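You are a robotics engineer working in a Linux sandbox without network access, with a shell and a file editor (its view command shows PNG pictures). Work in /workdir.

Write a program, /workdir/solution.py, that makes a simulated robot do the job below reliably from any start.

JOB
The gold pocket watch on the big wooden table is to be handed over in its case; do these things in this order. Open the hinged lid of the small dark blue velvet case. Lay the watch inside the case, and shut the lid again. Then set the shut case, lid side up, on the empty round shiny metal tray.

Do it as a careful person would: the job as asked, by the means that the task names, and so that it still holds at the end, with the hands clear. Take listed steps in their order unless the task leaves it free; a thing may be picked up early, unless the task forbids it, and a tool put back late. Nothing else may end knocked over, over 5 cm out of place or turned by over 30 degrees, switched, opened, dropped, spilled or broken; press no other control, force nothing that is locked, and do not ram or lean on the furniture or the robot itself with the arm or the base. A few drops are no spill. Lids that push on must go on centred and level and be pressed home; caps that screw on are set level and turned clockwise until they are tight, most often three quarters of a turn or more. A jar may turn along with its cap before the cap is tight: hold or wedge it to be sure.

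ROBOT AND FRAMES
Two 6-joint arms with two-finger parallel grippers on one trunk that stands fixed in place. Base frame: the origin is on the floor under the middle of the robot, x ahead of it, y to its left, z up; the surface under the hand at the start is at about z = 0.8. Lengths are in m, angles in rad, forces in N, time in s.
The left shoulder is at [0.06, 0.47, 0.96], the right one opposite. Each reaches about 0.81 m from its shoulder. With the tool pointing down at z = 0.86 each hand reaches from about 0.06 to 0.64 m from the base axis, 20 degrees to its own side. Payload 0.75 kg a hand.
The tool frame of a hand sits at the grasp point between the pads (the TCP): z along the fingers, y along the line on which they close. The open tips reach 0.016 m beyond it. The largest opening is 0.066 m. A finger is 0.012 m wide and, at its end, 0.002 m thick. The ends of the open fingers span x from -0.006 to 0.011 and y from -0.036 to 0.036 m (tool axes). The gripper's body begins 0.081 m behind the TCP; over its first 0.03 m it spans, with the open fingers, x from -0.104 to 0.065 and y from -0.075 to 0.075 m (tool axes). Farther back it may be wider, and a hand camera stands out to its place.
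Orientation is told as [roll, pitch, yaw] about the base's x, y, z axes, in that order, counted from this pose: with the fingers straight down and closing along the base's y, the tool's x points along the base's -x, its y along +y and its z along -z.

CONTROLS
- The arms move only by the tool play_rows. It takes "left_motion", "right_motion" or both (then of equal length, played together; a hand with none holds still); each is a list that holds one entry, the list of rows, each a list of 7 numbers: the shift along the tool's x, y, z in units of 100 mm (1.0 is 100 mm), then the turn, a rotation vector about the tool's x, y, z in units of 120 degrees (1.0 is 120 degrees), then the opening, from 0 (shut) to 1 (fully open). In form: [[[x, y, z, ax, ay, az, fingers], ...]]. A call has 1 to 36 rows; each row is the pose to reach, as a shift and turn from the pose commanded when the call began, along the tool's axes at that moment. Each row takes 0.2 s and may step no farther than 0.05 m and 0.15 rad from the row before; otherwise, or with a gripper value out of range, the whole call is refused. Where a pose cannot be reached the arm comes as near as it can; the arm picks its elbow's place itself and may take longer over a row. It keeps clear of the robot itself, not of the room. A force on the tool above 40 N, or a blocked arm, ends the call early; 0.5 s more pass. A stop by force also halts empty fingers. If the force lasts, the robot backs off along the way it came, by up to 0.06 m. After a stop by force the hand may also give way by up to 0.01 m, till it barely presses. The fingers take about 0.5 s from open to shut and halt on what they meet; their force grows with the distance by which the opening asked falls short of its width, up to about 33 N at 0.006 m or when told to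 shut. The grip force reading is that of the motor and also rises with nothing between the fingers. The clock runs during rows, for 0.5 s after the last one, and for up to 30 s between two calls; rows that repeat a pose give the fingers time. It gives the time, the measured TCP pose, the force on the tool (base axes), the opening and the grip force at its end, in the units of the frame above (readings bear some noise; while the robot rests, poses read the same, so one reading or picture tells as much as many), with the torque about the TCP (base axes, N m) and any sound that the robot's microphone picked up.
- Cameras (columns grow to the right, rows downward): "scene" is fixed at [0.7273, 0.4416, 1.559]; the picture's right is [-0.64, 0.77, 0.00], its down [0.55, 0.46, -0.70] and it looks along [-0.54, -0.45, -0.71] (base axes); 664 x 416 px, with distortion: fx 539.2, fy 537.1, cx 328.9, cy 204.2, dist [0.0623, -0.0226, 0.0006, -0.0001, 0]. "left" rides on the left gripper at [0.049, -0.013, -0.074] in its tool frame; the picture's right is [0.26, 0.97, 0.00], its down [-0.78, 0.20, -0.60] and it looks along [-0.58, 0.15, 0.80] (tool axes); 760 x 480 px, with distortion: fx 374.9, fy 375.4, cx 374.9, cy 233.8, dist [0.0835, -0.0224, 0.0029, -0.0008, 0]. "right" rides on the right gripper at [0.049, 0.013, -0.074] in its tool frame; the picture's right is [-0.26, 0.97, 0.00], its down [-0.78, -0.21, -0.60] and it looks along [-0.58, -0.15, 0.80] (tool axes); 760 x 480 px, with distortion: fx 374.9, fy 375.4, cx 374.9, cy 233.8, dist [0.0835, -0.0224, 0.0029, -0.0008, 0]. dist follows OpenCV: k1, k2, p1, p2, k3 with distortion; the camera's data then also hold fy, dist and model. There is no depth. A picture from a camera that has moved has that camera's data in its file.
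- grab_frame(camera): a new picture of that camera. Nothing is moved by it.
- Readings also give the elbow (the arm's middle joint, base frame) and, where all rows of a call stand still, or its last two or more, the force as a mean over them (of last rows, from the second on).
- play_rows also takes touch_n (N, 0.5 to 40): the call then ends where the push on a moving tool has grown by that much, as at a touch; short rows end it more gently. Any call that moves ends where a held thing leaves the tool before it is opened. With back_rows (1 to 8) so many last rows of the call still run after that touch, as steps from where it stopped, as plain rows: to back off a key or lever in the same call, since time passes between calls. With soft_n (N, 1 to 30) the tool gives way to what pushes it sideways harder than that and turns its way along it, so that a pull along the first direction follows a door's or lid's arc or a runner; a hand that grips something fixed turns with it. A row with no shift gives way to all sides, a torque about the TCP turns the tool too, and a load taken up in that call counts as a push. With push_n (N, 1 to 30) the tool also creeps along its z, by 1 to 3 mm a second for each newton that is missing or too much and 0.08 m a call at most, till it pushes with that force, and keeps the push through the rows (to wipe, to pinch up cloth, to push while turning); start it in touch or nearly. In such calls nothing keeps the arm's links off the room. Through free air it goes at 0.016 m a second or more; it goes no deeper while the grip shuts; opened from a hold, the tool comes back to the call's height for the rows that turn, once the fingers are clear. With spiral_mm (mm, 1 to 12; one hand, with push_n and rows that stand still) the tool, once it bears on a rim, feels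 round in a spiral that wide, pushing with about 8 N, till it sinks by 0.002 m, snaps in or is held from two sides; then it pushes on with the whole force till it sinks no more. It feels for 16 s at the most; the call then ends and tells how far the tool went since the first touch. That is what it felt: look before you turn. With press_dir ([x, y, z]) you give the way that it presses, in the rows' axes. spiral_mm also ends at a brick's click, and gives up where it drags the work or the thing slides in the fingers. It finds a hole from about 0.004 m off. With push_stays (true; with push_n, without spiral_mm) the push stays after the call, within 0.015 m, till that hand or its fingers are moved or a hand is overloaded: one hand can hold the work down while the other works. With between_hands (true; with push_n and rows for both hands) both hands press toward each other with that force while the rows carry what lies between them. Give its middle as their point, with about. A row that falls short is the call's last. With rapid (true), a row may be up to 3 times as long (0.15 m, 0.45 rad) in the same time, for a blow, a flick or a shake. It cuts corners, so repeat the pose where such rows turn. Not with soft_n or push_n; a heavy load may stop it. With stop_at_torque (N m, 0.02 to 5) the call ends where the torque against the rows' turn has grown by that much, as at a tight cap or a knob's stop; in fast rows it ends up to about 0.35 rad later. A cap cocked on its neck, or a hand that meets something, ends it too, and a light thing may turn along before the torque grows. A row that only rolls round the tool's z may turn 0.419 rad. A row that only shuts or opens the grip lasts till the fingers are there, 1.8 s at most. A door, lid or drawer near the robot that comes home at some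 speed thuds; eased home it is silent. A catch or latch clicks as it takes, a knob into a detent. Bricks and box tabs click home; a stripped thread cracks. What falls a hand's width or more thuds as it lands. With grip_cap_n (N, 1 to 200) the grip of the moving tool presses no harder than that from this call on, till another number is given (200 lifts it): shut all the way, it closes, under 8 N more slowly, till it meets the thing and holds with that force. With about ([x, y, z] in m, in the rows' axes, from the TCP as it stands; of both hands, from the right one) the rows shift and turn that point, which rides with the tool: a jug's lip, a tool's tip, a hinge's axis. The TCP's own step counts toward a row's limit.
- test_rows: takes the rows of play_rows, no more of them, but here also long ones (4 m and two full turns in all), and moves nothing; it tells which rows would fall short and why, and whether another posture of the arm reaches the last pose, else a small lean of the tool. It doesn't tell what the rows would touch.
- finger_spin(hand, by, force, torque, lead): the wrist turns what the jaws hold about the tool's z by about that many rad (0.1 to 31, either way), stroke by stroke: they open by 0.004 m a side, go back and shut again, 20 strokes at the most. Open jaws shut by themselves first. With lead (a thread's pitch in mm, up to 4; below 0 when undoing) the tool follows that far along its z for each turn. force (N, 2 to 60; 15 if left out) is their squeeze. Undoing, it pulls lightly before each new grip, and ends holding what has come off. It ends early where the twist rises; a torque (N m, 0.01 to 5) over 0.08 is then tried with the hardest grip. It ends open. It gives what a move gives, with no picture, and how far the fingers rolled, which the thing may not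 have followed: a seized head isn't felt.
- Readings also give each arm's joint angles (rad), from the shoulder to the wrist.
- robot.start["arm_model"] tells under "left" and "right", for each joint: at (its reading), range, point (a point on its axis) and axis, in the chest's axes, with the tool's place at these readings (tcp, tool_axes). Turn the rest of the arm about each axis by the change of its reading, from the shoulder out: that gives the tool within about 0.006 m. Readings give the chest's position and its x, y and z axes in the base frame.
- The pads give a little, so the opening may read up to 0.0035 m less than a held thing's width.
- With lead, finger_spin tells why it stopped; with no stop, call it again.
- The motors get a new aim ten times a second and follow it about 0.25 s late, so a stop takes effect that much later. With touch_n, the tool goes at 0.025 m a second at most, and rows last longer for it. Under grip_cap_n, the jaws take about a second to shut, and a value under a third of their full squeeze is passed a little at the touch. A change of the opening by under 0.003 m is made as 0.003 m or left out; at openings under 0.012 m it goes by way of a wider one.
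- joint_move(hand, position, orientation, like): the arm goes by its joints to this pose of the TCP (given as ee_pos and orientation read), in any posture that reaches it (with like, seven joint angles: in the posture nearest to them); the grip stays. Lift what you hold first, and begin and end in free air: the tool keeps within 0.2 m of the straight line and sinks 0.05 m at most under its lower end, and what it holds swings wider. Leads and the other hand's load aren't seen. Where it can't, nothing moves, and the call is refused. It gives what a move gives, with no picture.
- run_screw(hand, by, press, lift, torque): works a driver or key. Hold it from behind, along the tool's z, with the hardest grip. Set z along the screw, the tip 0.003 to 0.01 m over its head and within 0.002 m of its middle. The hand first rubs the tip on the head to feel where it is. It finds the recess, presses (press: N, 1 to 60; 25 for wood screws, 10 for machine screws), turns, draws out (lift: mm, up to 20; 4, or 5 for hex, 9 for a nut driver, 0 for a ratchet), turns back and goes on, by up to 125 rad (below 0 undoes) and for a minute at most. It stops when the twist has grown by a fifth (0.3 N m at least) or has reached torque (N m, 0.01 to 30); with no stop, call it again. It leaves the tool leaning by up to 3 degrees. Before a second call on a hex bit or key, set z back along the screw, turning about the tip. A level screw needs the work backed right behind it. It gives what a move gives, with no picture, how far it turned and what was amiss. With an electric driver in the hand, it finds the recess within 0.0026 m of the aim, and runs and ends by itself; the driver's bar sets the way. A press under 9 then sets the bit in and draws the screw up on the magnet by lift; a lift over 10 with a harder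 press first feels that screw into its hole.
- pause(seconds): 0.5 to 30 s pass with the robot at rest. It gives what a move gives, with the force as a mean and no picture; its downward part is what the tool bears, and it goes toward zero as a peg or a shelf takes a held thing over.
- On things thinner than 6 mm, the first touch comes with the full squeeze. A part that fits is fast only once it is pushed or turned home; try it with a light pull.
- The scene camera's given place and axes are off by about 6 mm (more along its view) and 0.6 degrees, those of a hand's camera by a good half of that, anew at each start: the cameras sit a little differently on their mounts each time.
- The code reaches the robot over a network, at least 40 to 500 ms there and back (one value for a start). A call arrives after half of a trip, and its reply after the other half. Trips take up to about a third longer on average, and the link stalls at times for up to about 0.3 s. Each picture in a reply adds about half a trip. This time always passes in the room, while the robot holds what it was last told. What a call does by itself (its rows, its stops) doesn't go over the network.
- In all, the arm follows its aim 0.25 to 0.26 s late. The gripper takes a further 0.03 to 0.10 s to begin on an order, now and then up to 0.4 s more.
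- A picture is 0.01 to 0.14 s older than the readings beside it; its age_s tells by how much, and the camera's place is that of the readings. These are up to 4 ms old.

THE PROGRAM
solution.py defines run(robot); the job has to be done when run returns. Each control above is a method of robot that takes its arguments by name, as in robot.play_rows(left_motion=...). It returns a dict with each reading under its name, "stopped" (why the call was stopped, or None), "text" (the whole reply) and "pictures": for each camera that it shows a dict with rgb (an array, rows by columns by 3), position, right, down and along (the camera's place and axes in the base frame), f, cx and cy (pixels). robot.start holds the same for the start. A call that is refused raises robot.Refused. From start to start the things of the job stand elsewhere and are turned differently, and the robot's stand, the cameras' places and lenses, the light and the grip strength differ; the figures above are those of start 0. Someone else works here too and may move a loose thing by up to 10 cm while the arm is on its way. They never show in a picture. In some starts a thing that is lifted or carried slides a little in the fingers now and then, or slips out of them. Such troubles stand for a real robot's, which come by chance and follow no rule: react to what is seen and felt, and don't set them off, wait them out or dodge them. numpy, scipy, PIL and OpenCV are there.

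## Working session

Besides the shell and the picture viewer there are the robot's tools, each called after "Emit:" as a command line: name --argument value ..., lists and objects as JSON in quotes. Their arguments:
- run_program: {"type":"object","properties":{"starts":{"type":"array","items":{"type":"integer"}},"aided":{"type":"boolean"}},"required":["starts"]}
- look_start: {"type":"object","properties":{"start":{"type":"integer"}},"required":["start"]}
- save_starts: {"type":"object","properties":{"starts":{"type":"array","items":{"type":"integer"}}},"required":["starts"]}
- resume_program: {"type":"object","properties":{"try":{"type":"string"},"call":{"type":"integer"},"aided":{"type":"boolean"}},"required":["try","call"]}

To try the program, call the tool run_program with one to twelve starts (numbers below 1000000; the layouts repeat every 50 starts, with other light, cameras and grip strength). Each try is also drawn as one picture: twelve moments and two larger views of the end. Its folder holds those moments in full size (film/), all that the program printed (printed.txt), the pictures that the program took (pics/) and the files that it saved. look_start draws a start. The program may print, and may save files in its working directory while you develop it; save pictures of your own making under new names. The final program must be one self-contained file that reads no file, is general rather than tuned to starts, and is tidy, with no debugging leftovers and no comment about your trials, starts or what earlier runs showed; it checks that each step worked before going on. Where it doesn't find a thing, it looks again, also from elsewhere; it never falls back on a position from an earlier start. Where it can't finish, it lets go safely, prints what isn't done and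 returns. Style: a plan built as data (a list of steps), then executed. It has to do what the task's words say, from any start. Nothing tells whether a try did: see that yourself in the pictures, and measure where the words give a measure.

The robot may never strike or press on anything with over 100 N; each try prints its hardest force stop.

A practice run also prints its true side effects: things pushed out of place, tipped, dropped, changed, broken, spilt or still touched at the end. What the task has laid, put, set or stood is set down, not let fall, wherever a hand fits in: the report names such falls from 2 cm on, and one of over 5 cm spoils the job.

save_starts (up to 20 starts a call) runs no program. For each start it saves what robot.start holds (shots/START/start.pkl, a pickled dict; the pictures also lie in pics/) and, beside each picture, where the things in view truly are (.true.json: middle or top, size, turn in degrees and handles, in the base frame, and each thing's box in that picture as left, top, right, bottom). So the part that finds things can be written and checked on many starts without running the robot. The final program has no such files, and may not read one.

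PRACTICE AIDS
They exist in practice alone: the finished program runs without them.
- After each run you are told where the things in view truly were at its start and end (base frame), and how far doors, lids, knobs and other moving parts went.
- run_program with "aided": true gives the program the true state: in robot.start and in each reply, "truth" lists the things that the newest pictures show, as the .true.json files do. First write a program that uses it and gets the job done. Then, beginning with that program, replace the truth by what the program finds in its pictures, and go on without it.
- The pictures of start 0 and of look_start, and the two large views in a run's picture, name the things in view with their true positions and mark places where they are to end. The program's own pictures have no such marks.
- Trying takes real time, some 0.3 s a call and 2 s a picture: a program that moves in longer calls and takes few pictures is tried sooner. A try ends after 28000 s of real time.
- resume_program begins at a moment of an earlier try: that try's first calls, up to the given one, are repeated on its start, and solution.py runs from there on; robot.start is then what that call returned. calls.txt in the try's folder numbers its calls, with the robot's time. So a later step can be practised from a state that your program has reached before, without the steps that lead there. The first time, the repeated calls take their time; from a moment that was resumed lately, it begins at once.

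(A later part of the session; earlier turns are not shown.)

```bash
        self.belief.assume(self.held.load.name, pose_values(self.held.arm.pose @ self.held.grasp), IN_HAND)

    def check_hold(self):
        """Makes sure that the load is still held, and measures how it sits. Gives the hand's view."""
        load, arm, grasp, width = self.held
        if abs(arm.width - width) > 0.004:
            raise Setback(f"the {load.name} has left the fingers")
        self.follow_load()
        view, model = self.view(arm), MODELS[load.name]
        for leeway in (0.005, 0.018):
            fit = Fit(self.belief, view, model, leeway)
            if fit.share > 0.65 and fit.seen > 0.2:
                values = fit.belief[load.name]
                yaw = model.facing(view, fit.belief) if load is WATCH else None
                values[5] = values[5] if yaw is None else yaw
                tool = view.camera(fit.belief) @ view.mount.inverse()
                self.held = self.held._replace(grasp=tool.inverse() @ thing_pose(values))
                self.follow_load()
                return view
        raise Setback(f"the {load.name} does not show between the fingers")

    def pick(self, load, arm, grip):
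        def goal():
            return self.belief.pose(load.name) @ stance_pose(grip)

        self.close_in(arm, load.name, goal, np.array(load.stages) / np.cos(grip[4]), load.opening)
        arm.grip(0.0, load.force)
        if not -0.0055 < arm.width - load.width < 0.002:
            self.belief.loosen(load.name, TOUCHED)
            raise Setback(f"the fingers did not take the {load.name} as they should")
        self.held = Hold(load, arm, arm.pose.inverse() @ self.belief.pose(load.name), arm.width)
        self.check_hold()

    def lift(self):
        """Raises the load to where it is carried."""
        arm, name = self.held.arm, self.held.load.name
        self.follow_load()
        lowest = min(body[:, 2].min() for body in MODELS[name].bodies(self.belief[name]))
        if lowest < CARRY - 0.008:
            arm.slide(stance_pose(arm.within_reach(raised(arm.stance, CARRY - lowest))), 0.05, free=False)
        self.check_hold()

    def carry(self, place, holder):
        """Takes the load to above a place, which may be on another thing; looks at that on the way."""
        load, arm, grasp, _ = self.held
        for other in self.arms:
            if other is not arm:
                self.park(other)
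        end = stance_of(place_pose(np.r_[place[:2], CARRY, place[3]]) @ grasp.inverse())
        underside = grasp.apply(np.r_[circle(0.03, 0.0, 8), BOW[None] * 1.2] if load is WATCH else CaseModel.BASE[:300:15])
        path = self.planner.route(arm, arm.stance, arm.within_reach(end), np.r_[hand_points(load.width), underside], load.name)
        far = np.count_nonzero(np.maximum.accumulate(norm(path[::-1, :2] - end[:2], axis=1)) > 0.09)
        if holder and far > 3:
            arm.follow([stance_pose(stance) for stance in path[1:far]], 0.12)
            self.keep_in_sight(holder, arm, lambda: self.belief.pose(holder), False)
            path = path[far - 1:]
        arm.follow([stance_pose(stance) for stance in path[1:]], 0.1)

    def set_down(self, place, holder):
        """Lowers the load onto a place, looking at it and at what takes it, and lets go."""
        load, arm = self.held.load, self.held.arm

        def frame():
            return self.belief.pose(holder) if holder else Pose(np.zeros(3), np.eye(3))

        within_holder = frame().inverse() @ place_pose(place)

        def goal():
            return frame() @ within_holder @ self.held.grasp.inverse()

        snug = holder == "case"
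        for height in (0.02, 0.02, 0.02, 0.02, 0.013) if snug else (0.015,):
            self.check_hold()
            if holder:
                self.keep_in_sight(holder, arm, frame, snug)
            miss = goal().raised(height).p - arm.pose.p
            if norm(miss * [1.0, 1.0, 0.3]) > 0.0009:
                arm.slide(goal().raised(height), 0.05)
        self.check_hold()
        if snug:
            self.keep_in_sight(holder, arm, frame, snug)
        arm.slide(goal().raised(-0.0015), 0.03, free=False)
        for _ in range(3):
            self.check_hold()
            if snug:
                self.belief.loosen(holder, TOUCHED[:6] + [0.0])
                self.keep_in_sight(holder, arm, frame, snug)
            if arm.pose.p[2] - goal().p[2] < 0.0015:
                break
            arm.slide(goal().raised(-0.002), 0.03, free=False)
        self.let_go()

    def let_go(self):
        load, arm = self.held.load, self.held.arm
        self.follow_load()
        values = self.belief[load.name][:6]
        spread = self.spread_at(load.name, values)
        if spread is FLAT:
            values[2:5] = TABLE, 0.0, 0.0
        self.belief.assume(load.name, values, [0.004, 0.004, *spread[2:5], 0.1])
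        self.held = None
        arm.grip(min(load.width + 0.007, FULL_OPENING))
        arm.slide(stance_pose(arm.within_reach(backed(arm.stance, 0.045))), 0.05, free=False)
        self.look(load.name, self.view(arm))

    def choose_move(self, load, goal, relay=True):
        if self.held:
            self.follow_load()
            starts = [(self.held.arm, stance_of(self.held.grasp.inverse())[None], np.zeros(1))]
        else:
            source = self.belief.place(load.name)[None]
            starts = [(arm, load.grips, self.planner.holding_costs(arm, load, source, load.grips)[0]
                       + 0.3 * self.setbacks * self.chance.random(len(load.grips))) for arm in self.arms]
        return self.planner.best_move(load, goal, starts, relay)

    def bring(self, load, goal, holder=None, relay=True):
        """Takes a thing to a goal, by way of places on the table where one grip cannot do it."""
        for _ in range(3):
            if not self.held:
                move = self.choose_move(load, goal, relay)
                if move.arm is None:
                    raise Setback(f"the {load.name} is out of reach")
                self.pick(load, move.arm, move.grip)
            self.lift()
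            if holder:
                self.look(holder, self.view())
            move = self.choose_move(load, goal, relay)
            if move.arm is None:
                raise Setback(f"there is no place for the {load.name}")
            self.carry(move.place, holder if move.final else None)
            self.set_down(move.place, holder if move.final else None)
            if move.final:
                return
            self.rise(move.arm)
        raise Setback(f"the {load.name} has not got to its place")

    # -- the lid

    def lid_costs(self, place):
        return [self.planner.working_costs(arm, place[None], LID_STANCES)[0] for arm in self.arms]

    def find_tab(self):
        """Looks at a long side of the shut case, to learn which of them has the tab."""
        options = []
        for flip in (0.0, np.pi):
            for lean in (0.25, 0.45):
                stance = placed(self.belief.place("case") + [0, 0, 0, flip], backed([0.03, 0.0, 0.02, 0.0, lean], 0.1))
                options += [(arm.strain(stance) - lean + self.setbacks * self.chance.random(), arm, stance)
                            for arm in self.arms]
        for cost, arm, stance in sorted(options, key=lambda option: option[0]):
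            if "case" not in self.faced and np.isfinite(cost):
                self.travel(arm, stance)
                self.look("case", self.view(arm))

    def swing_lid(self, target):
        """Pinches the tab and takes the lid round, in strokes with a fresh grip for each."""
        costs = self.lid_costs(self.belief.place("case"))
        if not np.isfinite(min(costs)):
            raise Setback("the lid is out of reach")
        arm = self.arms[int(np.argmin(costs))]
        for strokes in range(int(abs(target - self.belief.lid) / LID_STROKE) + 1, 0, -1):
            end = self.belief.lid + (target - self.belief.lid) / strokes
            pinch = tab_pinch(min(self.belief.lid, end))
            self.close_in(arm, "case", lambda: self.belief.pose("case") @ lid_frame(self.belief.lid) @ pinch,
                          (0.055, 0.022), TAB_OPENING)
            arm.grip(0.0, 10)
            if abs(arm.width - 2 * TAB_HALF[1]) > 0.0035:
                self.belief.loosen("case", TOUCHED)
                raise Setback("the fingers did not take the tab")
            for attempt in range(3):
                self.belief.loosen("case", TOUCHED)
                if not self.look("case", self.view(arm)):
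                    raise Setback("the case does not show as it should")
                case, angle = self.belief.pose("case"), self.belief.lid
                if attempt == 2 or (attempt and (strokes > 1 or abs(max(end, 0.0) - angle) < 0.025)):
                    break
                hold = (case @ lid_frame(angle)).inverse() @ arm.pose
                self.belief.mean[self.belief.index["case"][6]] = max(end, 0.0)
                arm.follow([case @ lid_frame(step) @ hold for step in np.linspace(angle, end, 9)[1:]], 0.05, free=False)
            arm.grip(TAB_OPENING)
            arm.slide(arm.pose.backed(0.025), 0.06, free=False)
            self.belief.loosen("case", TOUCHED)
            self.look("case", self.view(arm))

    # -- the steps and their checks

    def find_things(self):
        for arm in self.arms:
            self.view(arm, self.robot.start["pictures"][arm.side])
            arm.swing(arm.command)
        self.take_stock()
        for arm in self.arms:
            self.park(arm)
        self.take_stock(*MODELS)

    def things_are_found(self):
        return self.found == set(MODELS)

    def open_lid(self):
        if not self.held:
            self.take_stock("case")
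            self.find_tab()
        if self.held or self.belief.lid < 0.1:
            here = np.inf if self.held else self.planner.bench_costs(self.belief.place("case")[None])[0]
            if here > Planner.RELAY and here > Planner.RELAY + self.choose_move(CASE, self.planner.to_bench, False).cost:
                self.bring(CASE, self.planner.to_bench, relay=False)
        self.swing_lid(LID_OPEN)

    def lid_is_open(self):
        return self.belief.lid > LID_OPEN - 0.12

    def lay_watch(self):
        if not self.held:
            for arm in self.arms:
                self.rise(arm)
            self.take_stock("case", "watch")
            if not self.lid_is_open():
                self.swing_lid(LID_OPEN)
        self.bring(WATCH, self.planner.into_case, "case")

    def watch_is_inside(self):
        arm = min(self.arms, key=lambda arm: norm(arm.pose.p - self.belief["case"][:3]))
        arm.slide(self.belief.pose("case") @ stance_pose([0.005, 0.0, 0.065, 0.0, 0.1]))
        view = self.view(arm)
        self.belief.loosen("case", TOUCHED)
        if not (self.look("case", view) and self.look("watch", view)):
            return False
        watch = self.belief.pose("case").inverse() @ self.belief.pose("watch")
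        return np.all(np.abs(watch.p - CASE_FLOOR * UP) < [0.005, 0.02, 0.003]) and watch.tilt < 0.12

    def shut_lid(self):
        self.found.discard("watch")
        self.swing_lid(-0.03)

    def lid_is_shut(self):
        return self.belief.lid < 0.03

    def deliver_case(self):
        self.belief.mean[self.belief.index["case"][6]] = 0.0
        if not self.held:
            for arm in self.arms:
                self.rise(arm)
            self.take_stock("case", "tray")
        self.bring(CASE, self.planner.to_tray, "tray")

    def case_is_on_tray(self):
        case = self.belief.pose("tray").inverse() @ self.belief.pose("case")
        return norm(case.p[:2]) < 0.03 and case.tilt < 0.1

    def recover(self):
        """After a setback: notes a load that is lost, and draws the empty hands away."""
        self.setbacks += 1
        if self.held and abs(self.held.arm.width - self.held.width) > 0.004:
            self.follow_load()
            self.held = None
        for arm in self.arms:
            if not (self.held and self.held.arm is arm):
                if arm.opening < arm.width + 0.002 and arm.width < 0.06:
                    arm.grip(min(arm.width + 0.012, FULL_OPENING))
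                self.rise(arm)


Step = namedtuple("Step", "name act check")

PLAN = [
    Step("find the case, the watch and the tray", Job.find_things, Job.things_are_found),
    Step("open the lid", Job.open_lid, Job.lid_is_open),
    Step("lay the watch in the case", Job.lay_watch, Job.watch_is_inside),
    Step("shut the lid", Job.shut_lid, Job.lid_is_shut),
    Step("set the case on the tray", Job.deliver_case, Job.case_is_on_tray),
]


def run(robot):
    job = Job(robot)
    for step in PLAN:
        job.setbacks = 0
        for _ in range(4):
            try:
                step.act(job)
                if step.check(job):
                    break
                raise Setback("the check failed")
            except Setback as setback:
                print(f"{step.name}: {setback}")
                job.recover()
        else:
            print("Not done:", step.name)
            break
    for arm in job.arms:
        job.park(arm)
E
cat > t4.py <<'E'
# offline: survey + planning on saved starts
import pickle,numpy as np,cv2,json,sys,time
exec(''.join(open('src/'+f).read() for f in('a_base.py','b_arm.py','c_see.py','d_plan.py','e_job.py')))
np.set_printoptions(precision=2,suppress=True,linewidth=200)
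ims=[]
for s in range(int(sys.argv[1]),int(sys.argv[2])):
    class R:
        start=pickle.load(open(f'shots/{s}/start.pkl','rb'))
        def grab_frame(camera): return R.start
    T={t['name']:t for t in json.load(open(f'shots/{s}/pics/000_scene.true.json'))['things']}
    j=Job(R);t0=time.time();j.take_stock();B=j.belief;P=j.planner
    B.mean[B.index['case'][5]]=np.radians(T['velvet jewel case']['yaw']-90);B.mean[B.index['watch'][5]]=np.radians(T['pocket watch']['yaw']+90)
    h=j.table.heights([]);im=cv2.applyColorMap(np.clip(h/.1*255,0,255).astype('u1'),cv2.COLORMAP_VIRIDIS);im[int((j.table.edge-.05)/.0025)]=255
    def mark(p,c): u,v=j.table.cells(p);cv2.arrowedLine(im,(int(v),int(u)),(int(v+14*np.sin(p[3])),int(u+14*np.cos(p[3]))),c,2)
    here=P.bench_costs(B.place('case')[None])[0];out=f'{s} here {here:.1f}';mark(B.place('case'),(255,255,255))
    def show(m): return f'{m.arm and m.arm.side[0]} {m.cost:.1f} lean {np.degrees(m.grip[4]):.0f} {"" if m.final else "RELAY"}' if m.arm else 'NONE'
    if here>3:
        m=j.choose_move(CASE,P.to_bench,False);out+=' | bench '+show(m)
        if m.cost+3<here: B.mean[B.index['case'][[0,1,5]]]=m.place[[0,1,3]];out+=' MOVED';mark(m.place,(0,0,255))
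    B.mean[B.index['case'][6]]=LID_OPEN
    for n,load,goal,c in(('watch',WATCH,P.into_case,(0,255,255)),('case',CASE,P.to_tray,(255,0,255))):
        for k in range(3):
            m=j.choose_move(load,goal);out+=f' | {n} '+show(m)
            if m.arm is None or m.final: break
            B.mean[B.index[n][[0,1,5]]]=m.place[[0,1,3]];mark(m.place,c)
        B.mean[B.index['case'][6]]=0;j.found.discard('watch')
    print(out,'%.1fs'%(time.time()-t0));im=np.ascontiguousarray(im[20:270,60:460][::-1,::-1]);cv2.putText(im,str(s),(3,240),0,.6,(0,255,255),2);ims.append(im)
while len(ims)%5: ims.append(ims[0]*0)
cv2.imwrite('v/b.png',np.vstack([np.hstack(ims[i:i+5]) for i in range(0,len(ims),5)]))
E
python3 t4.py 0 20
```

```text
0 here 1.0 | watch r 1.4 lean 8  | case r 4.7 lean 12 RELAY | case l 1.2 lean -12  0.6s
1 here 0.5 | watch r 1.0 lean 8  | case r 1.5 lean 24  0.3s
2 here inf | bench r 0.4 lean -0  MOVED | watch r 0.6 lean 8  | case r 3.7 lean 24  0.8s
3 here 5.8 | bench r 0.1 lean 0  MOVED | watch r 0.9 lean 8  | case r 1.3 lean 12  0.8s
4 here inf | bench r 0.2 lean 0  MOVED | watch r 0.8 lean 8  | case r 3.7 lean 0 RELAY | case l 1.2 lean -24  1.1s
5 here inf | bench r 0.1 lean -0  MOVED | watch r 0.7 lean 8  | case r 3.6 lean -0 RELAY | case l 1.3 lean 12  1.4s
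6 here 0.8 | watch r 0.9 lean 8  | case l 2.0 lean 36  0.3s
7 here 18.8 | bench r 0.6 lean -12  MOVED | watch r 0.6 lean 8  | case r 3.3 lean -0 RELAY | case l 0.7 lean -12  0.6s
8 here 0.0 | watch r 0.7 lean 8  | case r 2.0 lean 36  0.3s
9 here 1.3 | watch r 1.0 lean 8  | case r 2.2 lean 36  0.3s
10 here inf | bench r 0.4 lean -0  MOVED | watch r 0.6 lean 8  | case r 3.3 lean 0 RELAY | case l 1.1 lean -12  0.9s
11 here inf | bench r 0.2 lean 0  MOVED | watch r 0.5 lean 8  | case l 1.6 lean 36  0.6s
12 here 0.0 | watch r 1.1 lean 18  | case r 3.7 lean 0 RELAY | case l 1.2 lean -24  0.6s
13 here inf | bench r 0.2 lean 0  MOVED | watch r 0.8 lean 8  | case r 2.6 lean 36  0.7s
14 here 1.3 | watch r 0.7 lean 8  | case r 2.2 lean 36  0.3s
15 here inf | bench r 0.8 lean 12  MOVED | watch r 0.6 lean 8  | case l 2.1 lean 36  0.5s
16 here inf | bench r 0.7 lean 12  MOVED | watch r 0.5 lean 8  | case l 0.8 lean 12  0.6s
17 here 0.0 | watch r 1.1 lean 8  | case r 1.5 lean -24  0.3s
18 here 0.0 | watch r 0.6 lean 8  | case r 3.6 lean 0 RELAY | case l 0.8 lean -12  0.7s
19 here 1.2 | watch r 0.5 lean 8  | case r 3.5 lean 0 RELAY | case l 1.1 lean -12  0.8s
```

```bash
cd /workdir && ls && cat build.sh && wc -l src/*.py
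```

```text
an.py
an2.py
an3.py
an4.py
an5.py
an6.py
an7.py
an8.py
build.sh
fingfit.py
lg.py
lib0.py
mont.py
old
pics
runs
shots
solution.py
src
start0
summ.py
t1.py
t2.py
t3.py
t4.py
v
vis0.py
w1.py
w2.py
#!/bin/bash
# usage: build.sh file...   (parts after the core)
cd /workdir/src; cat a_base.py b_arm.py c_see.py "$@" > ../solution.py; python3 -c "import ast;ast.parse(open('../solution.py').read())"
  240 src/a_base.py
  259 src/b_arm.py
  478 src/c_see.py
  248 src/d_plan.py
  491 src/e_job.py
   38 src/x_exp1.py
   50 src/x_exp2.py
   19 src/x_exp3.py
   29 src/z_dev.py
 1852 total
```

```bash
cd /workdir && cat src/a_base.py src/b_arm.py
```

```text
"""Put the pocket watch into its case, shut the case and set it on the tray.

A stance is where the fingertips are and how the hand stands over them: x, y, z, the heading
of the hand's camera side, and how far the hand leans that way. A place is x, y, z and yaw.
"""
from collections import namedtuple

import cv2
import numpy as np
from scipy.spatial.transform import Rotation

TABLE = 0.8
UP = np.array([0.0, 0.0, 1.0])
POINTING_DOWN = np.diag([-1.0, 1.0, -1.0])
JOINTS = [0, 1, 3, 4, 5, 6]             # the readings list seven joints; the third is fixed
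FULL_OPENING = 0.066
TIP = np.array([0.0025, 0.0, 0.0157])   # middle of the fingertips, in the tool frame

# The case's frame: origin under its middle, x from the hinge to the tab, y along the hinge.
CASE_HALF = np.array([0.030, 0.045])
CASE_WALL = 0.005
CASE_FLOOR = 0.006
BASE_HEIGHT = 0.022
LID_TOP = 0.0353
HINGE = np.array([-0.030, 0.0, BASE_HEIGHT])
TAB = np.array([0.034, 0.0, 0.024])
TAB_HALF = np.array([0.004, 0.008, 0.0015])
LID_OPEN = np.radians(97)

# The watch's frame: origin under its middle, x toward the bow. It is widest at half height.
WATCH_RADIUS = 0.024
WATCH_HEIGHT = 0.012
DIAL_RADIUS = 0.021
BOW = np.array([0.031, 0.0, 0.006])
BOW_RADIUS = 0.0075

TRAY_RADIUS = 0.095
TRAY_RIM = 0.015
TRAY_FLOOR = 0.007


class Setback(Exception):
    """Something did not work out; it may be tried again."""


# ---------------------------------------------------------------- geometry

def turn(vector):
    return cv2.Rodrigues(np.asarray(vector, float))[0]


def turn_of(matrix):
    return Rotation.from_matrix(matrix).as_rotvec()


def wrap(angle):
    return (angle + np.pi) % (2 * np.pi) - np.pi


def norm(vector, axis=None):
    return np.linalg.norm(vector, axis=axis)


def vectors(*components):
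    return np.stack(np.broadcast_arrays(*components), axis=-1)


def dot(first, second):
    return (first * second).sum(axis=-1)


def circle(radius, height, count=24):
    angles = np.linspace(0, 2 * np.pi, count, endpoint=False)
    return vectors(radius * np.cos(angles), radius * np.sin(angles), height)


class Pose:
    def __init__(self, position, axes):
        self.p = np.asarray(position, float)
        self.R = np.asarray(axes, float)

    def __matmul__(self, other):
        return Pose(self.p + self.R @ other.p, self.R @ other.R)

    def inverse(self):
        return Pose(-self.R.T @ self.p, self.R.T)

    def apply(self, points):
        return np.asarray(points, float) @ self.R.T + self.p

    def local(self, points):
        return (np.asarray(points, float) - self.p) @ self.R

    def raised(self, height):
        return Pose(self.p + height * UP, self.R)

    def backed(self, distance):
        return Pose(self.p - distance * self.R[:, 2], self.R)

    def nudged(self, twist):
        return Pose(self.p + twist[:3], turn(twist[3:]) @ self.R)

    def twist_to(self, other):
        return np.r_[other.p - self.p, turn_of(other.R @ self.R.T)]

    @property
    def tilt(self):
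        return np.arccos(np.clip(self.R[2, 2], -1, 1))


def line(start, end, spacing=0.02):
    twist = start.twist_to(end)
    count = int(max(norm(twist[:3]) / spacing, norm(twist[3:]) / 0.15)) + 1
    return [start.nudged(twist * k / count) for k in range(1, count + 1)]


def thing_pose(values):
    """A thing's pose from its position, two tilts and yaw."""
    return Pose(values[:3], turn([values[3], values[4], 0.0]) @ turn(values[5] * UP))


def pose_values(pose):
    lean = np.cross(UP, pose.R[:, 2])
    lean *= pose.tilt / max(norm(lean), 1e-9)
    level = turn(-lean) @ pose.R
    return np.r_[pose.p, lean[:2], np.arctan2(level[1, 0], level[0, 0])]


def place_pose(place):
    return Pose(place[:3], turn(place[3] * UP))


def lid_frame(angle):
    """Takes points of the shut lid to where they are at that angle, in the case's frame."""
    axes = turn([0.0, -angle, 0.0])
    return Pose(HINGE - axes @ HINGE, axes)


def stance_axes(stances):
    """The tool's axes, as columns, for an array of stances."""
    cos, sin = np.cos(stances[..., 3]), np.sin(stances[..., 3])
    upright, lean = np.cos(stances[..., 4]), np.sin(stances[..., 4])
    return vectors(vectors(cos * upright, sin * upright, -lean), vectors(sin, -cos, 0.0),
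                   vectors(-cos * lean, -sin * lean, -upright))


def stance_pose(stance):
    axes = stance_axes(np.asarray(stance, float))
    return Pose(stance[:3] - axes @ TIP, axes)


def stance_of(pose):
    heading = np.arctan2(pose.R[0, 1], -pose.R[1, 1])
    lean = -pose.R[:2, 2] @ [np.cos(heading), np.sin(heading)]
    return np.r_[pose.apply(TIP), heading, np.arctan2(lean, -pose.R[2, 2])]


def placed(places, stances):
    """Stances in a thing's frame as they are with the thing at these places."""
    x, y, z, yaw = np.moveaxis(np.asarray(places), -1, 0)
    ahead, aside, height, heading, lean = np.moveaxis(np.asarray(stances), -1, 0)
    return vectors(x + np.cos(yaw) * ahead - np.sin(yaw) * aside,
                   y + np.sin(yaw) * ahead + np.cos(yaw) * aside, z + height, yaw + heading, lean)


def backed(stances, distance):
    result = np.array(stances, float)
    result[..., :3] -= distance * stance_axes(result)[..., 2]
    return result


def raised(stances, height):
    return stances + height * np.eye(5)[2]


# ---------------------------------------------------------------- what is believed

class Belief:
    """One Gaussian over the arms' errors, the scene camera's error and the things' poses."""

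    ARM_SPREAD = [0.008] * 3 + [0.045] * 3 + [0.004, 0.004, 0.002] + [0.0015] * 3
    SLACK = np.array([0.0012] * 3 + [0.005] * 3)
    BLOCKS = {
        "left": ARM_SPREAD + list(SLACK),       # joint offsets, base shift, tool shift, slack
        "right": ARM_SPREAD + list(SLACK),
        "scene": [0.005] * 3 + [0.008] * 3,
        "case": [1.0] * 7,                      # position, two tilts, yaw, lid angle
        "watch": [1.0] * 6,
        "tray": [1.0] * 6,
    }

    def __init__(self):
        ends = np.cumsum([len(block) for block in self.BLOCKS.values()])
        self.index = {name: np.arange(end - len(block), end)
                      for (name, block), end in zip(self.BLOCKS.items(), ends)}
        self.cov = np.diag(np.concatenate(list(self.BLOCKS.values())) ** 2)
        self.mean = np.zeros(len(self.cov))

    def __getitem__(self, name):
        return self.mean[self.index[name]]

    def copy(self):
        other = Belief()
        other.adopt(self)
        return other

    def adopt(self, other):
        self.mean, self.cov = other.mean.copy(), other.cov.copy()

    def pose(self, name):
        return thing_pose(self[name])

    def place(self, name):
        return self[name][[0, 1, 2, 5]]

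    @property
    def lid(self):
        return self["case"][6]

    def assume(self, name, values, spread):
        """Sets the leading values of a block anew."""
        index = self.index[name][:len(values)]
        self.mean[index] = values
        self.cov[index, :] = self.cov[:, index] = 0
        self.cov[index, index] = np.square(spread[:len(values)])

    def loosen(self, name, spread):
        index = self.index[name]
        self.cov[index, index] += np.square(spread[:len(index)])

    def arm_moved(self, side, amount):
        """What the joint offsets don't explain is forgotten as the posture changes."""
        index = self.index[side][12:]
        kept = np.exp(-amount)
        self.mean[index] *= kept
        self.cov[index, :] *= kept
        self.cov[:, index] *= kept
        self.cov[index, index] += (1 - kept ** 2) * self.SLACK ** 2


# ---------------------------------------------------------------- the arms

class Arm:
    """Kinematics and motion of one arm, in the true frame as far as the belief knows it.

    Each joint stands still within a band of commands round its angle. The band is tracked,
    and commands are given at that edge of it toward which the joint is to move.
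    """

    LONGEST_REACH = 0.595

    def __init__(self, robot, side, belief):
        self.robot, self.side, self.belief = robot, side, belief
        start = robot.start
        model = start["arm_model"][side]
        chest = Pose(start["chest position"], np.array(start["chest axes"]).T)
        self.zero = np.array(model["at"])[JOINTS]
        self.limits = np.array(model["range"])[JOINTS]
        self.points = chest.apply(np.array(model["point"])[JOINTS])
        self.axes = np.array(model["axis"])[JOINTS] @ chest.R.T
        self.axes /= norm(self.axes, axis=1)[:, None]
        tool_axes = Rotation.from_matrix(np.array(model["tool_axes"]).T).as_matrix()
        self.tool_zero = chest @ Pose(model["tcp"], tool_axes)

        self.shoulder, elbow, wrist = self.points[[1, 2, 4]]
        self.upper_arm, self.forearm = norm(elbow - self.shoulder), norm(wrist - elbow)
        self.hand = norm(self.tool_zero.p - wrist)
        outward = np.cross(self.axes[1], UP)
        self.crook = np.arctan2((elbow - self.shoulder) @ outward, (elbow - self.shoulder) @ UP) - self.zero[1]

        self.band_error = np.zeros((2, 6))
        self.opening = FULL_OPENING
        self.q = self.zero
        self.take_readings(start)
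        self.command = self.q + self.band(self.q).mean(axis=0)
        self.given_mount = self.read_pose.inverse() @ camera_pose(start["pictures"][side])
        self.mount = None

    # -- kinematics

    def chain(self, q):
        """The tool's pose by the readings' model, its Jacobian, and the joints' places."""
        axes, points = np.empty((6, 3)), np.empty((6, 3))
        rotation, shift = np.eye(3), np.zeros(3)
        for k in range(6):
            axes[k], points[k] = rotation @ self.axes[k], rotation @ self.points[k] + shift
            rotation = rotation @ turn(self.axes[k] * (q[k] - self.zero[k]))
            shift = points[k] - rotation @ self.points[k]
        tool = Pose(shift, rotation) @ self.tool_zero
        return tool, np.vstack([np.cross(axes, tool.p - points).T, axes.T]), points

    @staticmethod
    def error_map(tool, jacobian):
        """How the arm's block of the belief shifts and turns the tool."""
        blank = np.zeros((3, 3))
        return np.hstack([jacobian, np.r_[np.eye(3), blank], np.r_[tool.R, blank], np.eye(6)])

    def pose_at(self, q):
        tool, jacobian, _ = self.chain(q)
        return tool.nudged(self.error_map(tool, jacobian) @ self.belief[self.side])

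    @property
    def pose(self):
        return self.pose_at(self.q)

    @property
    def stance(self):
        return stance_of(self.pose)

    def solve(self, goal, seed, true=True):
        """Joint angles near the seed that reach the goal, or None."""
        q = np.array(seed, float)
        for _ in range(30):
            tool, jacobian, _ = self.chain(q)
            if true:
                tool = tool.nudged(self.error_map(tool, jacobian) @ self.belief[self.side])
            miss = tool.twist_to(goal)
            if np.abs(miss).max() < 3e-5:
                return q
            step = np.linalg.solve(jacobian.T @ jacobian + 1e-5 * np.eye(6), jacobian.T @ miss)
            q += step * min(1.0, 0.5 / np.abs(step).max())
        return None

    def wrists(self, stances):
        """Where the wrist is for these stances, seen from the shoulder."""
        to_wrist = stance_axes(stances) @ (-TIP - [0.0, 0.0, self.hand])
        return stances[..., :3] + to_wrist - self.shoulder - self.belief[self.side][6:9]

    def postures(self, stances):
        """Joint angles for an array of stances, with the elbow up and the forearm unflipped."""
        axes, wrists = stance_axes(stances), self.wrists(stances)
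        closing, pointing = axes[..., 1], axes[..., 2]
        bearing = np.arctan2(wrists[..., 1], wrists[..., 0])
        cosine = (dot(wrists, wrists) - self.upper_arm ** 2 - self.forearm ** 2) / (2 * self.upper_arm * self.forearm)
        bend = np.arccos(np.clip(cosine, -1, 1))
        upper = (np.arctan2(norm(wrists[..., :2], axis=-1), wrists[..., 2])
                 - np.arctan2(self.forearm * np.sin(bend), self.upper_arm + self.forearm * np.cos(bend)))
        aside = vectors(-np.sin(bearing), np.cos(bearing), 0.0)
        along = vectors(np.cos(bearing) * np.sin(upper + bend), np.sin(bearing) * np.sin(upper + bend),
                        np.cos(upper + bend))
        under = np.cross(aside, along)
        roll = np.arctan2(dot(pointing, aside), dot(pointing, under))
        pitch_axis = np.cos(roll)[..., None] * aside - np.sin(roll)[..., None] * under
        spin = np.arctan2(dot(closing, np.cross(pointing, pitch_axis)), dot(closing, pitch_axis))
        mirror = np.sign(self.axes[0, 2])
        angles = vectors(mirror * bearing, upper - self.crook, bend + self.crook, mirror * roll,
                         np.arccos(np.clip(dot(pointing, along), -1, 1)), mirror * spin)
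        return angles - self.belief[self.side][:6]

    def strain(self, stances):
        """A cost that grows toward the limits of the arm, and is infinite beyond them."""
        q = self.postures(stances)
        room = vectors((self.LONGEST_REACH - norm(self.wrists(stances), axis=-1)) / 0.04,
                       (self.limits[1, 1] - 0.04 - q[..., 1]) / 0.1,
                       (self.limits[2, 1] - 0.3 - q[..., 2]) / 0.3,
                       (1.6 - np.abs(q[..., 3])) / 0.6,
                       (q[..., 4] - 0.35) / 0.4,
                       (self.limits[4, 1] - 0.1 - q[..., 4]) / 0.2,
                       (self.limits[5, 1] - 0.15 - np.abs(q[..., 5])) / 0.4)
        return np.where(room.min(axis=-1) < 0, np.inf, (np.maximum(1 - room, 0) ** 2).sum(axis=-1))

    def within_reach(self, stance):
        """The stance, drawn toward the shoulder as far as the arm needs it."""
        wrist = self.wrists(stance)
        span = np.sqrt((self.LONGEST_REACH - 0.002) ** 2 - wrist[2] ** 2)
        return stance - np.r_[wrist[:2] * max(0.0, 1 - span / norm(wrist[:2])), 0, 0, 0]

    def track(self, poses):
        """The joint angles along a run of poses."""
        postures, q = [], self.q
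        for pose in poses:
            q = self.solve(pose, q)
            if q is None or q[2] < self.crook + 0.1 or np.any(np.abs(q - self.limits.T).min(axis=0) < 0.02) \
                    or np.any((q < self.limits[:, 0]) | (q > self.limits[:, 1])):
                raise Setback(f"the {self.side} arm cannot reach along its path")
            postures.append(q)
        return postures

    # -- the joints' dead band

    def band(self, q):
        """How far the command leads each joint when it moves down (first row) or up (second)."""
        reach = norm((self.chain(q)[2][4] - self.shoulder)[:2])
        half = np.array([0.003, 0.030 * reach + 0.0055, 0.007, 0.0028, 0.0037, 0.002])
        middle = np.array([0.0, 0.003 - 0.057 * reach, -0.0062, 0.0, 0.0, 0.0])
        return np.array([middle - half, middle + half]) + self.band_error

    def learn_band(self, before, direction):
        """A joint that has moved rests at an edge of its band; one that has not, short of it."""
        surprise = self.command - self.q - self.band(self.q)[(direction > 0).astype(int), range(6)]
        travel = (self.q - before) * direction
        for k in np.flatnonzero(direction):
            edge = int(direction[k] > 0)
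            if travel[k] > 0.0006:
                change = 0.7 * surprise[k] if travel[k] > 0.03 else surprise[k]
                self.band_error[edge, k] += change
                self.band_error[1 - edge, k] += 0.4 * change
            else:
                self.band_error[edge, k] += direction[k] * min(abs(surprise[k]), 0.002)
        most = np.array([0.004, 0.012, 0.007, 0.004, 0.005, 0.004])
        self.band_error = np.clip(self.band_error, -most, most)

    # -- moving

    def take_readings(self, reply):
        side = self.side
        axes = Rotation.from_euler("xyz", reply[side + "_orientation"]).as_matrix() @ POINTING_DOWN
        self.read_pose = Pose(reply[side + "_ee_pos"], axes)
        self.width = reply[side + "_grip_width"]
        rough = np.array(reply[side + "_joint angles"])[JOINTS]
        exact = self.solve(self.read_pose, rough, true=False)
        q = rough if exact is None or np.abs(exact - rough).max() > 0.01 else exact
        self.belief.arm_moved(side, norm(q - self.q) / 0.7)
        self.q = q

    def swing(self, command):
        """A move by the joints, after which the commanded pose is known exactly."""
        tool = self.chain(command)[0]
        angles = Rotation.from_matrix(tool.R @ POINTING_DOWN).as_euler("xyz")
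        self.take_readings(self.robot.joint_move(
            hand=self.side, position=tool.p.tolist(), orientation=angles.tolist(),
            like=np.insert(command, 2, 0.0).tolist()))
        self.command = command

    def timed(self, postures, speed):
        """One posture a row along a path, easing in and out."""
        path = np.array([self.q] + list(postures))
        tools = [self.chain(q)[0] for q in path]
        twists = np.array([a.twist_to(b) for a, b in zip(tools, tools[1:])])
        rows = np.max([norm(twists[:, :3], axis=1) / (0.2 * speed),
                       norm(twists[:, 3:], axis=1) / min(0.125, 1.6 * speed),
                       np.abs(np.diff(path, axis=0)).max(axis=1) / 0.16], axis=0)
        along = np.r_[0.0, np.cumsum(rows + 1e-9)]
        count = int(along[-1]) + 3
        pace = np.minimum(np.minimum(np.arange(1, count + 1) / 2, np.arange(count, 0, -1) / 3), 1.0)
        marks = np.cumsum(pace) / pace.sum() * along[-1]
        return np.array([np.interp(marks, along, joint) for joint in path.T]).T

    def commands_for(self, postures):
        """The commands that lead through the postures, and the way that each joint last went.

        The first command only takes up the bands.
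        """
        direction, last, commands = np.zeros(6), self.q.copy(), []
        resting = self.command - self.q - self.band(self.q).mean(axis=0)
        for q in postures:
            moving = np.abs(q - last) > 0.0006
            direction = np.where(moving, np.sign(q - last), direction)
            last = np.where(moving, q, last)
            for posture in [q] if commands else [self.q, q]:
                low, high = self.band(posture)
                commands.append(posture + np.select([direction > 0, direction < 0], [high, low],
                                                    (low + high) / 2 + resting))
        return commands, direction

    def play(self, commands, **options):
        """Sends commands as rows, in as many calls as it takes."""
        commands = list(commands)
        while commands:
            origin = last = self.chain(self.command)[0]
            rows = []
            while commands and len(rows) < 36:
                tool = self.chain(commands[0])[0]
                twist, step = last.twist_to(tool), origin.inverse() @ tool
                if norm(twist[:3]) > 0.049 or norm(twist[3:]) > 0.147:
                    commands.insert(0, (self.command + commands[0]) / 2)
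                    continue
                if norm(turn_of(step.R)) > 2.9:
                    break
                rows.append([*(step.p / 0.1), *(turn_of(step.R) / np.radians(120)), self.opening / FULL_OPENING])
                self.command, last = commands.pop(0), tool
            reply = self.robot.play_rows(**{self.side + "_motion": [np.array(rows).tolist()]}, **options)
            self.take_readings(reply)
            if reply["stopped"]:
                self.command = self.q + self.band(self.q).mean(axis=0)
                self.swing(self.command)
                raise Setback(f"the {self.side} arm was stopped: {reply['stopped']}")

    def run(self, postures, speed, free=True):
        """Moves through postures; only a move that touches nothing tells about the bands."""
        before = self.q
        commands, direction = self.commands_for(self.timed(postures, speed))
        self.play(commands + commands[-1:])
        if free and np.abs(self.q - postures[-1]).max() < 0.02:
            self.learn_band(before, direction)

    def follow(self, poses, speed, free=True):
        self.run(self.track(poses), speed, free)

    def slide(self, goal, speed=0.1, free=True):
        """A straight move."""
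        self.follow(line(self.pose, goal), speed, free)

    def grip(self, opening, force=200):
        """Sets the fingers while the arm holds still."""
        self.opening = opening
        self.play([self.command] * 3, grip_cap_n=force)
```

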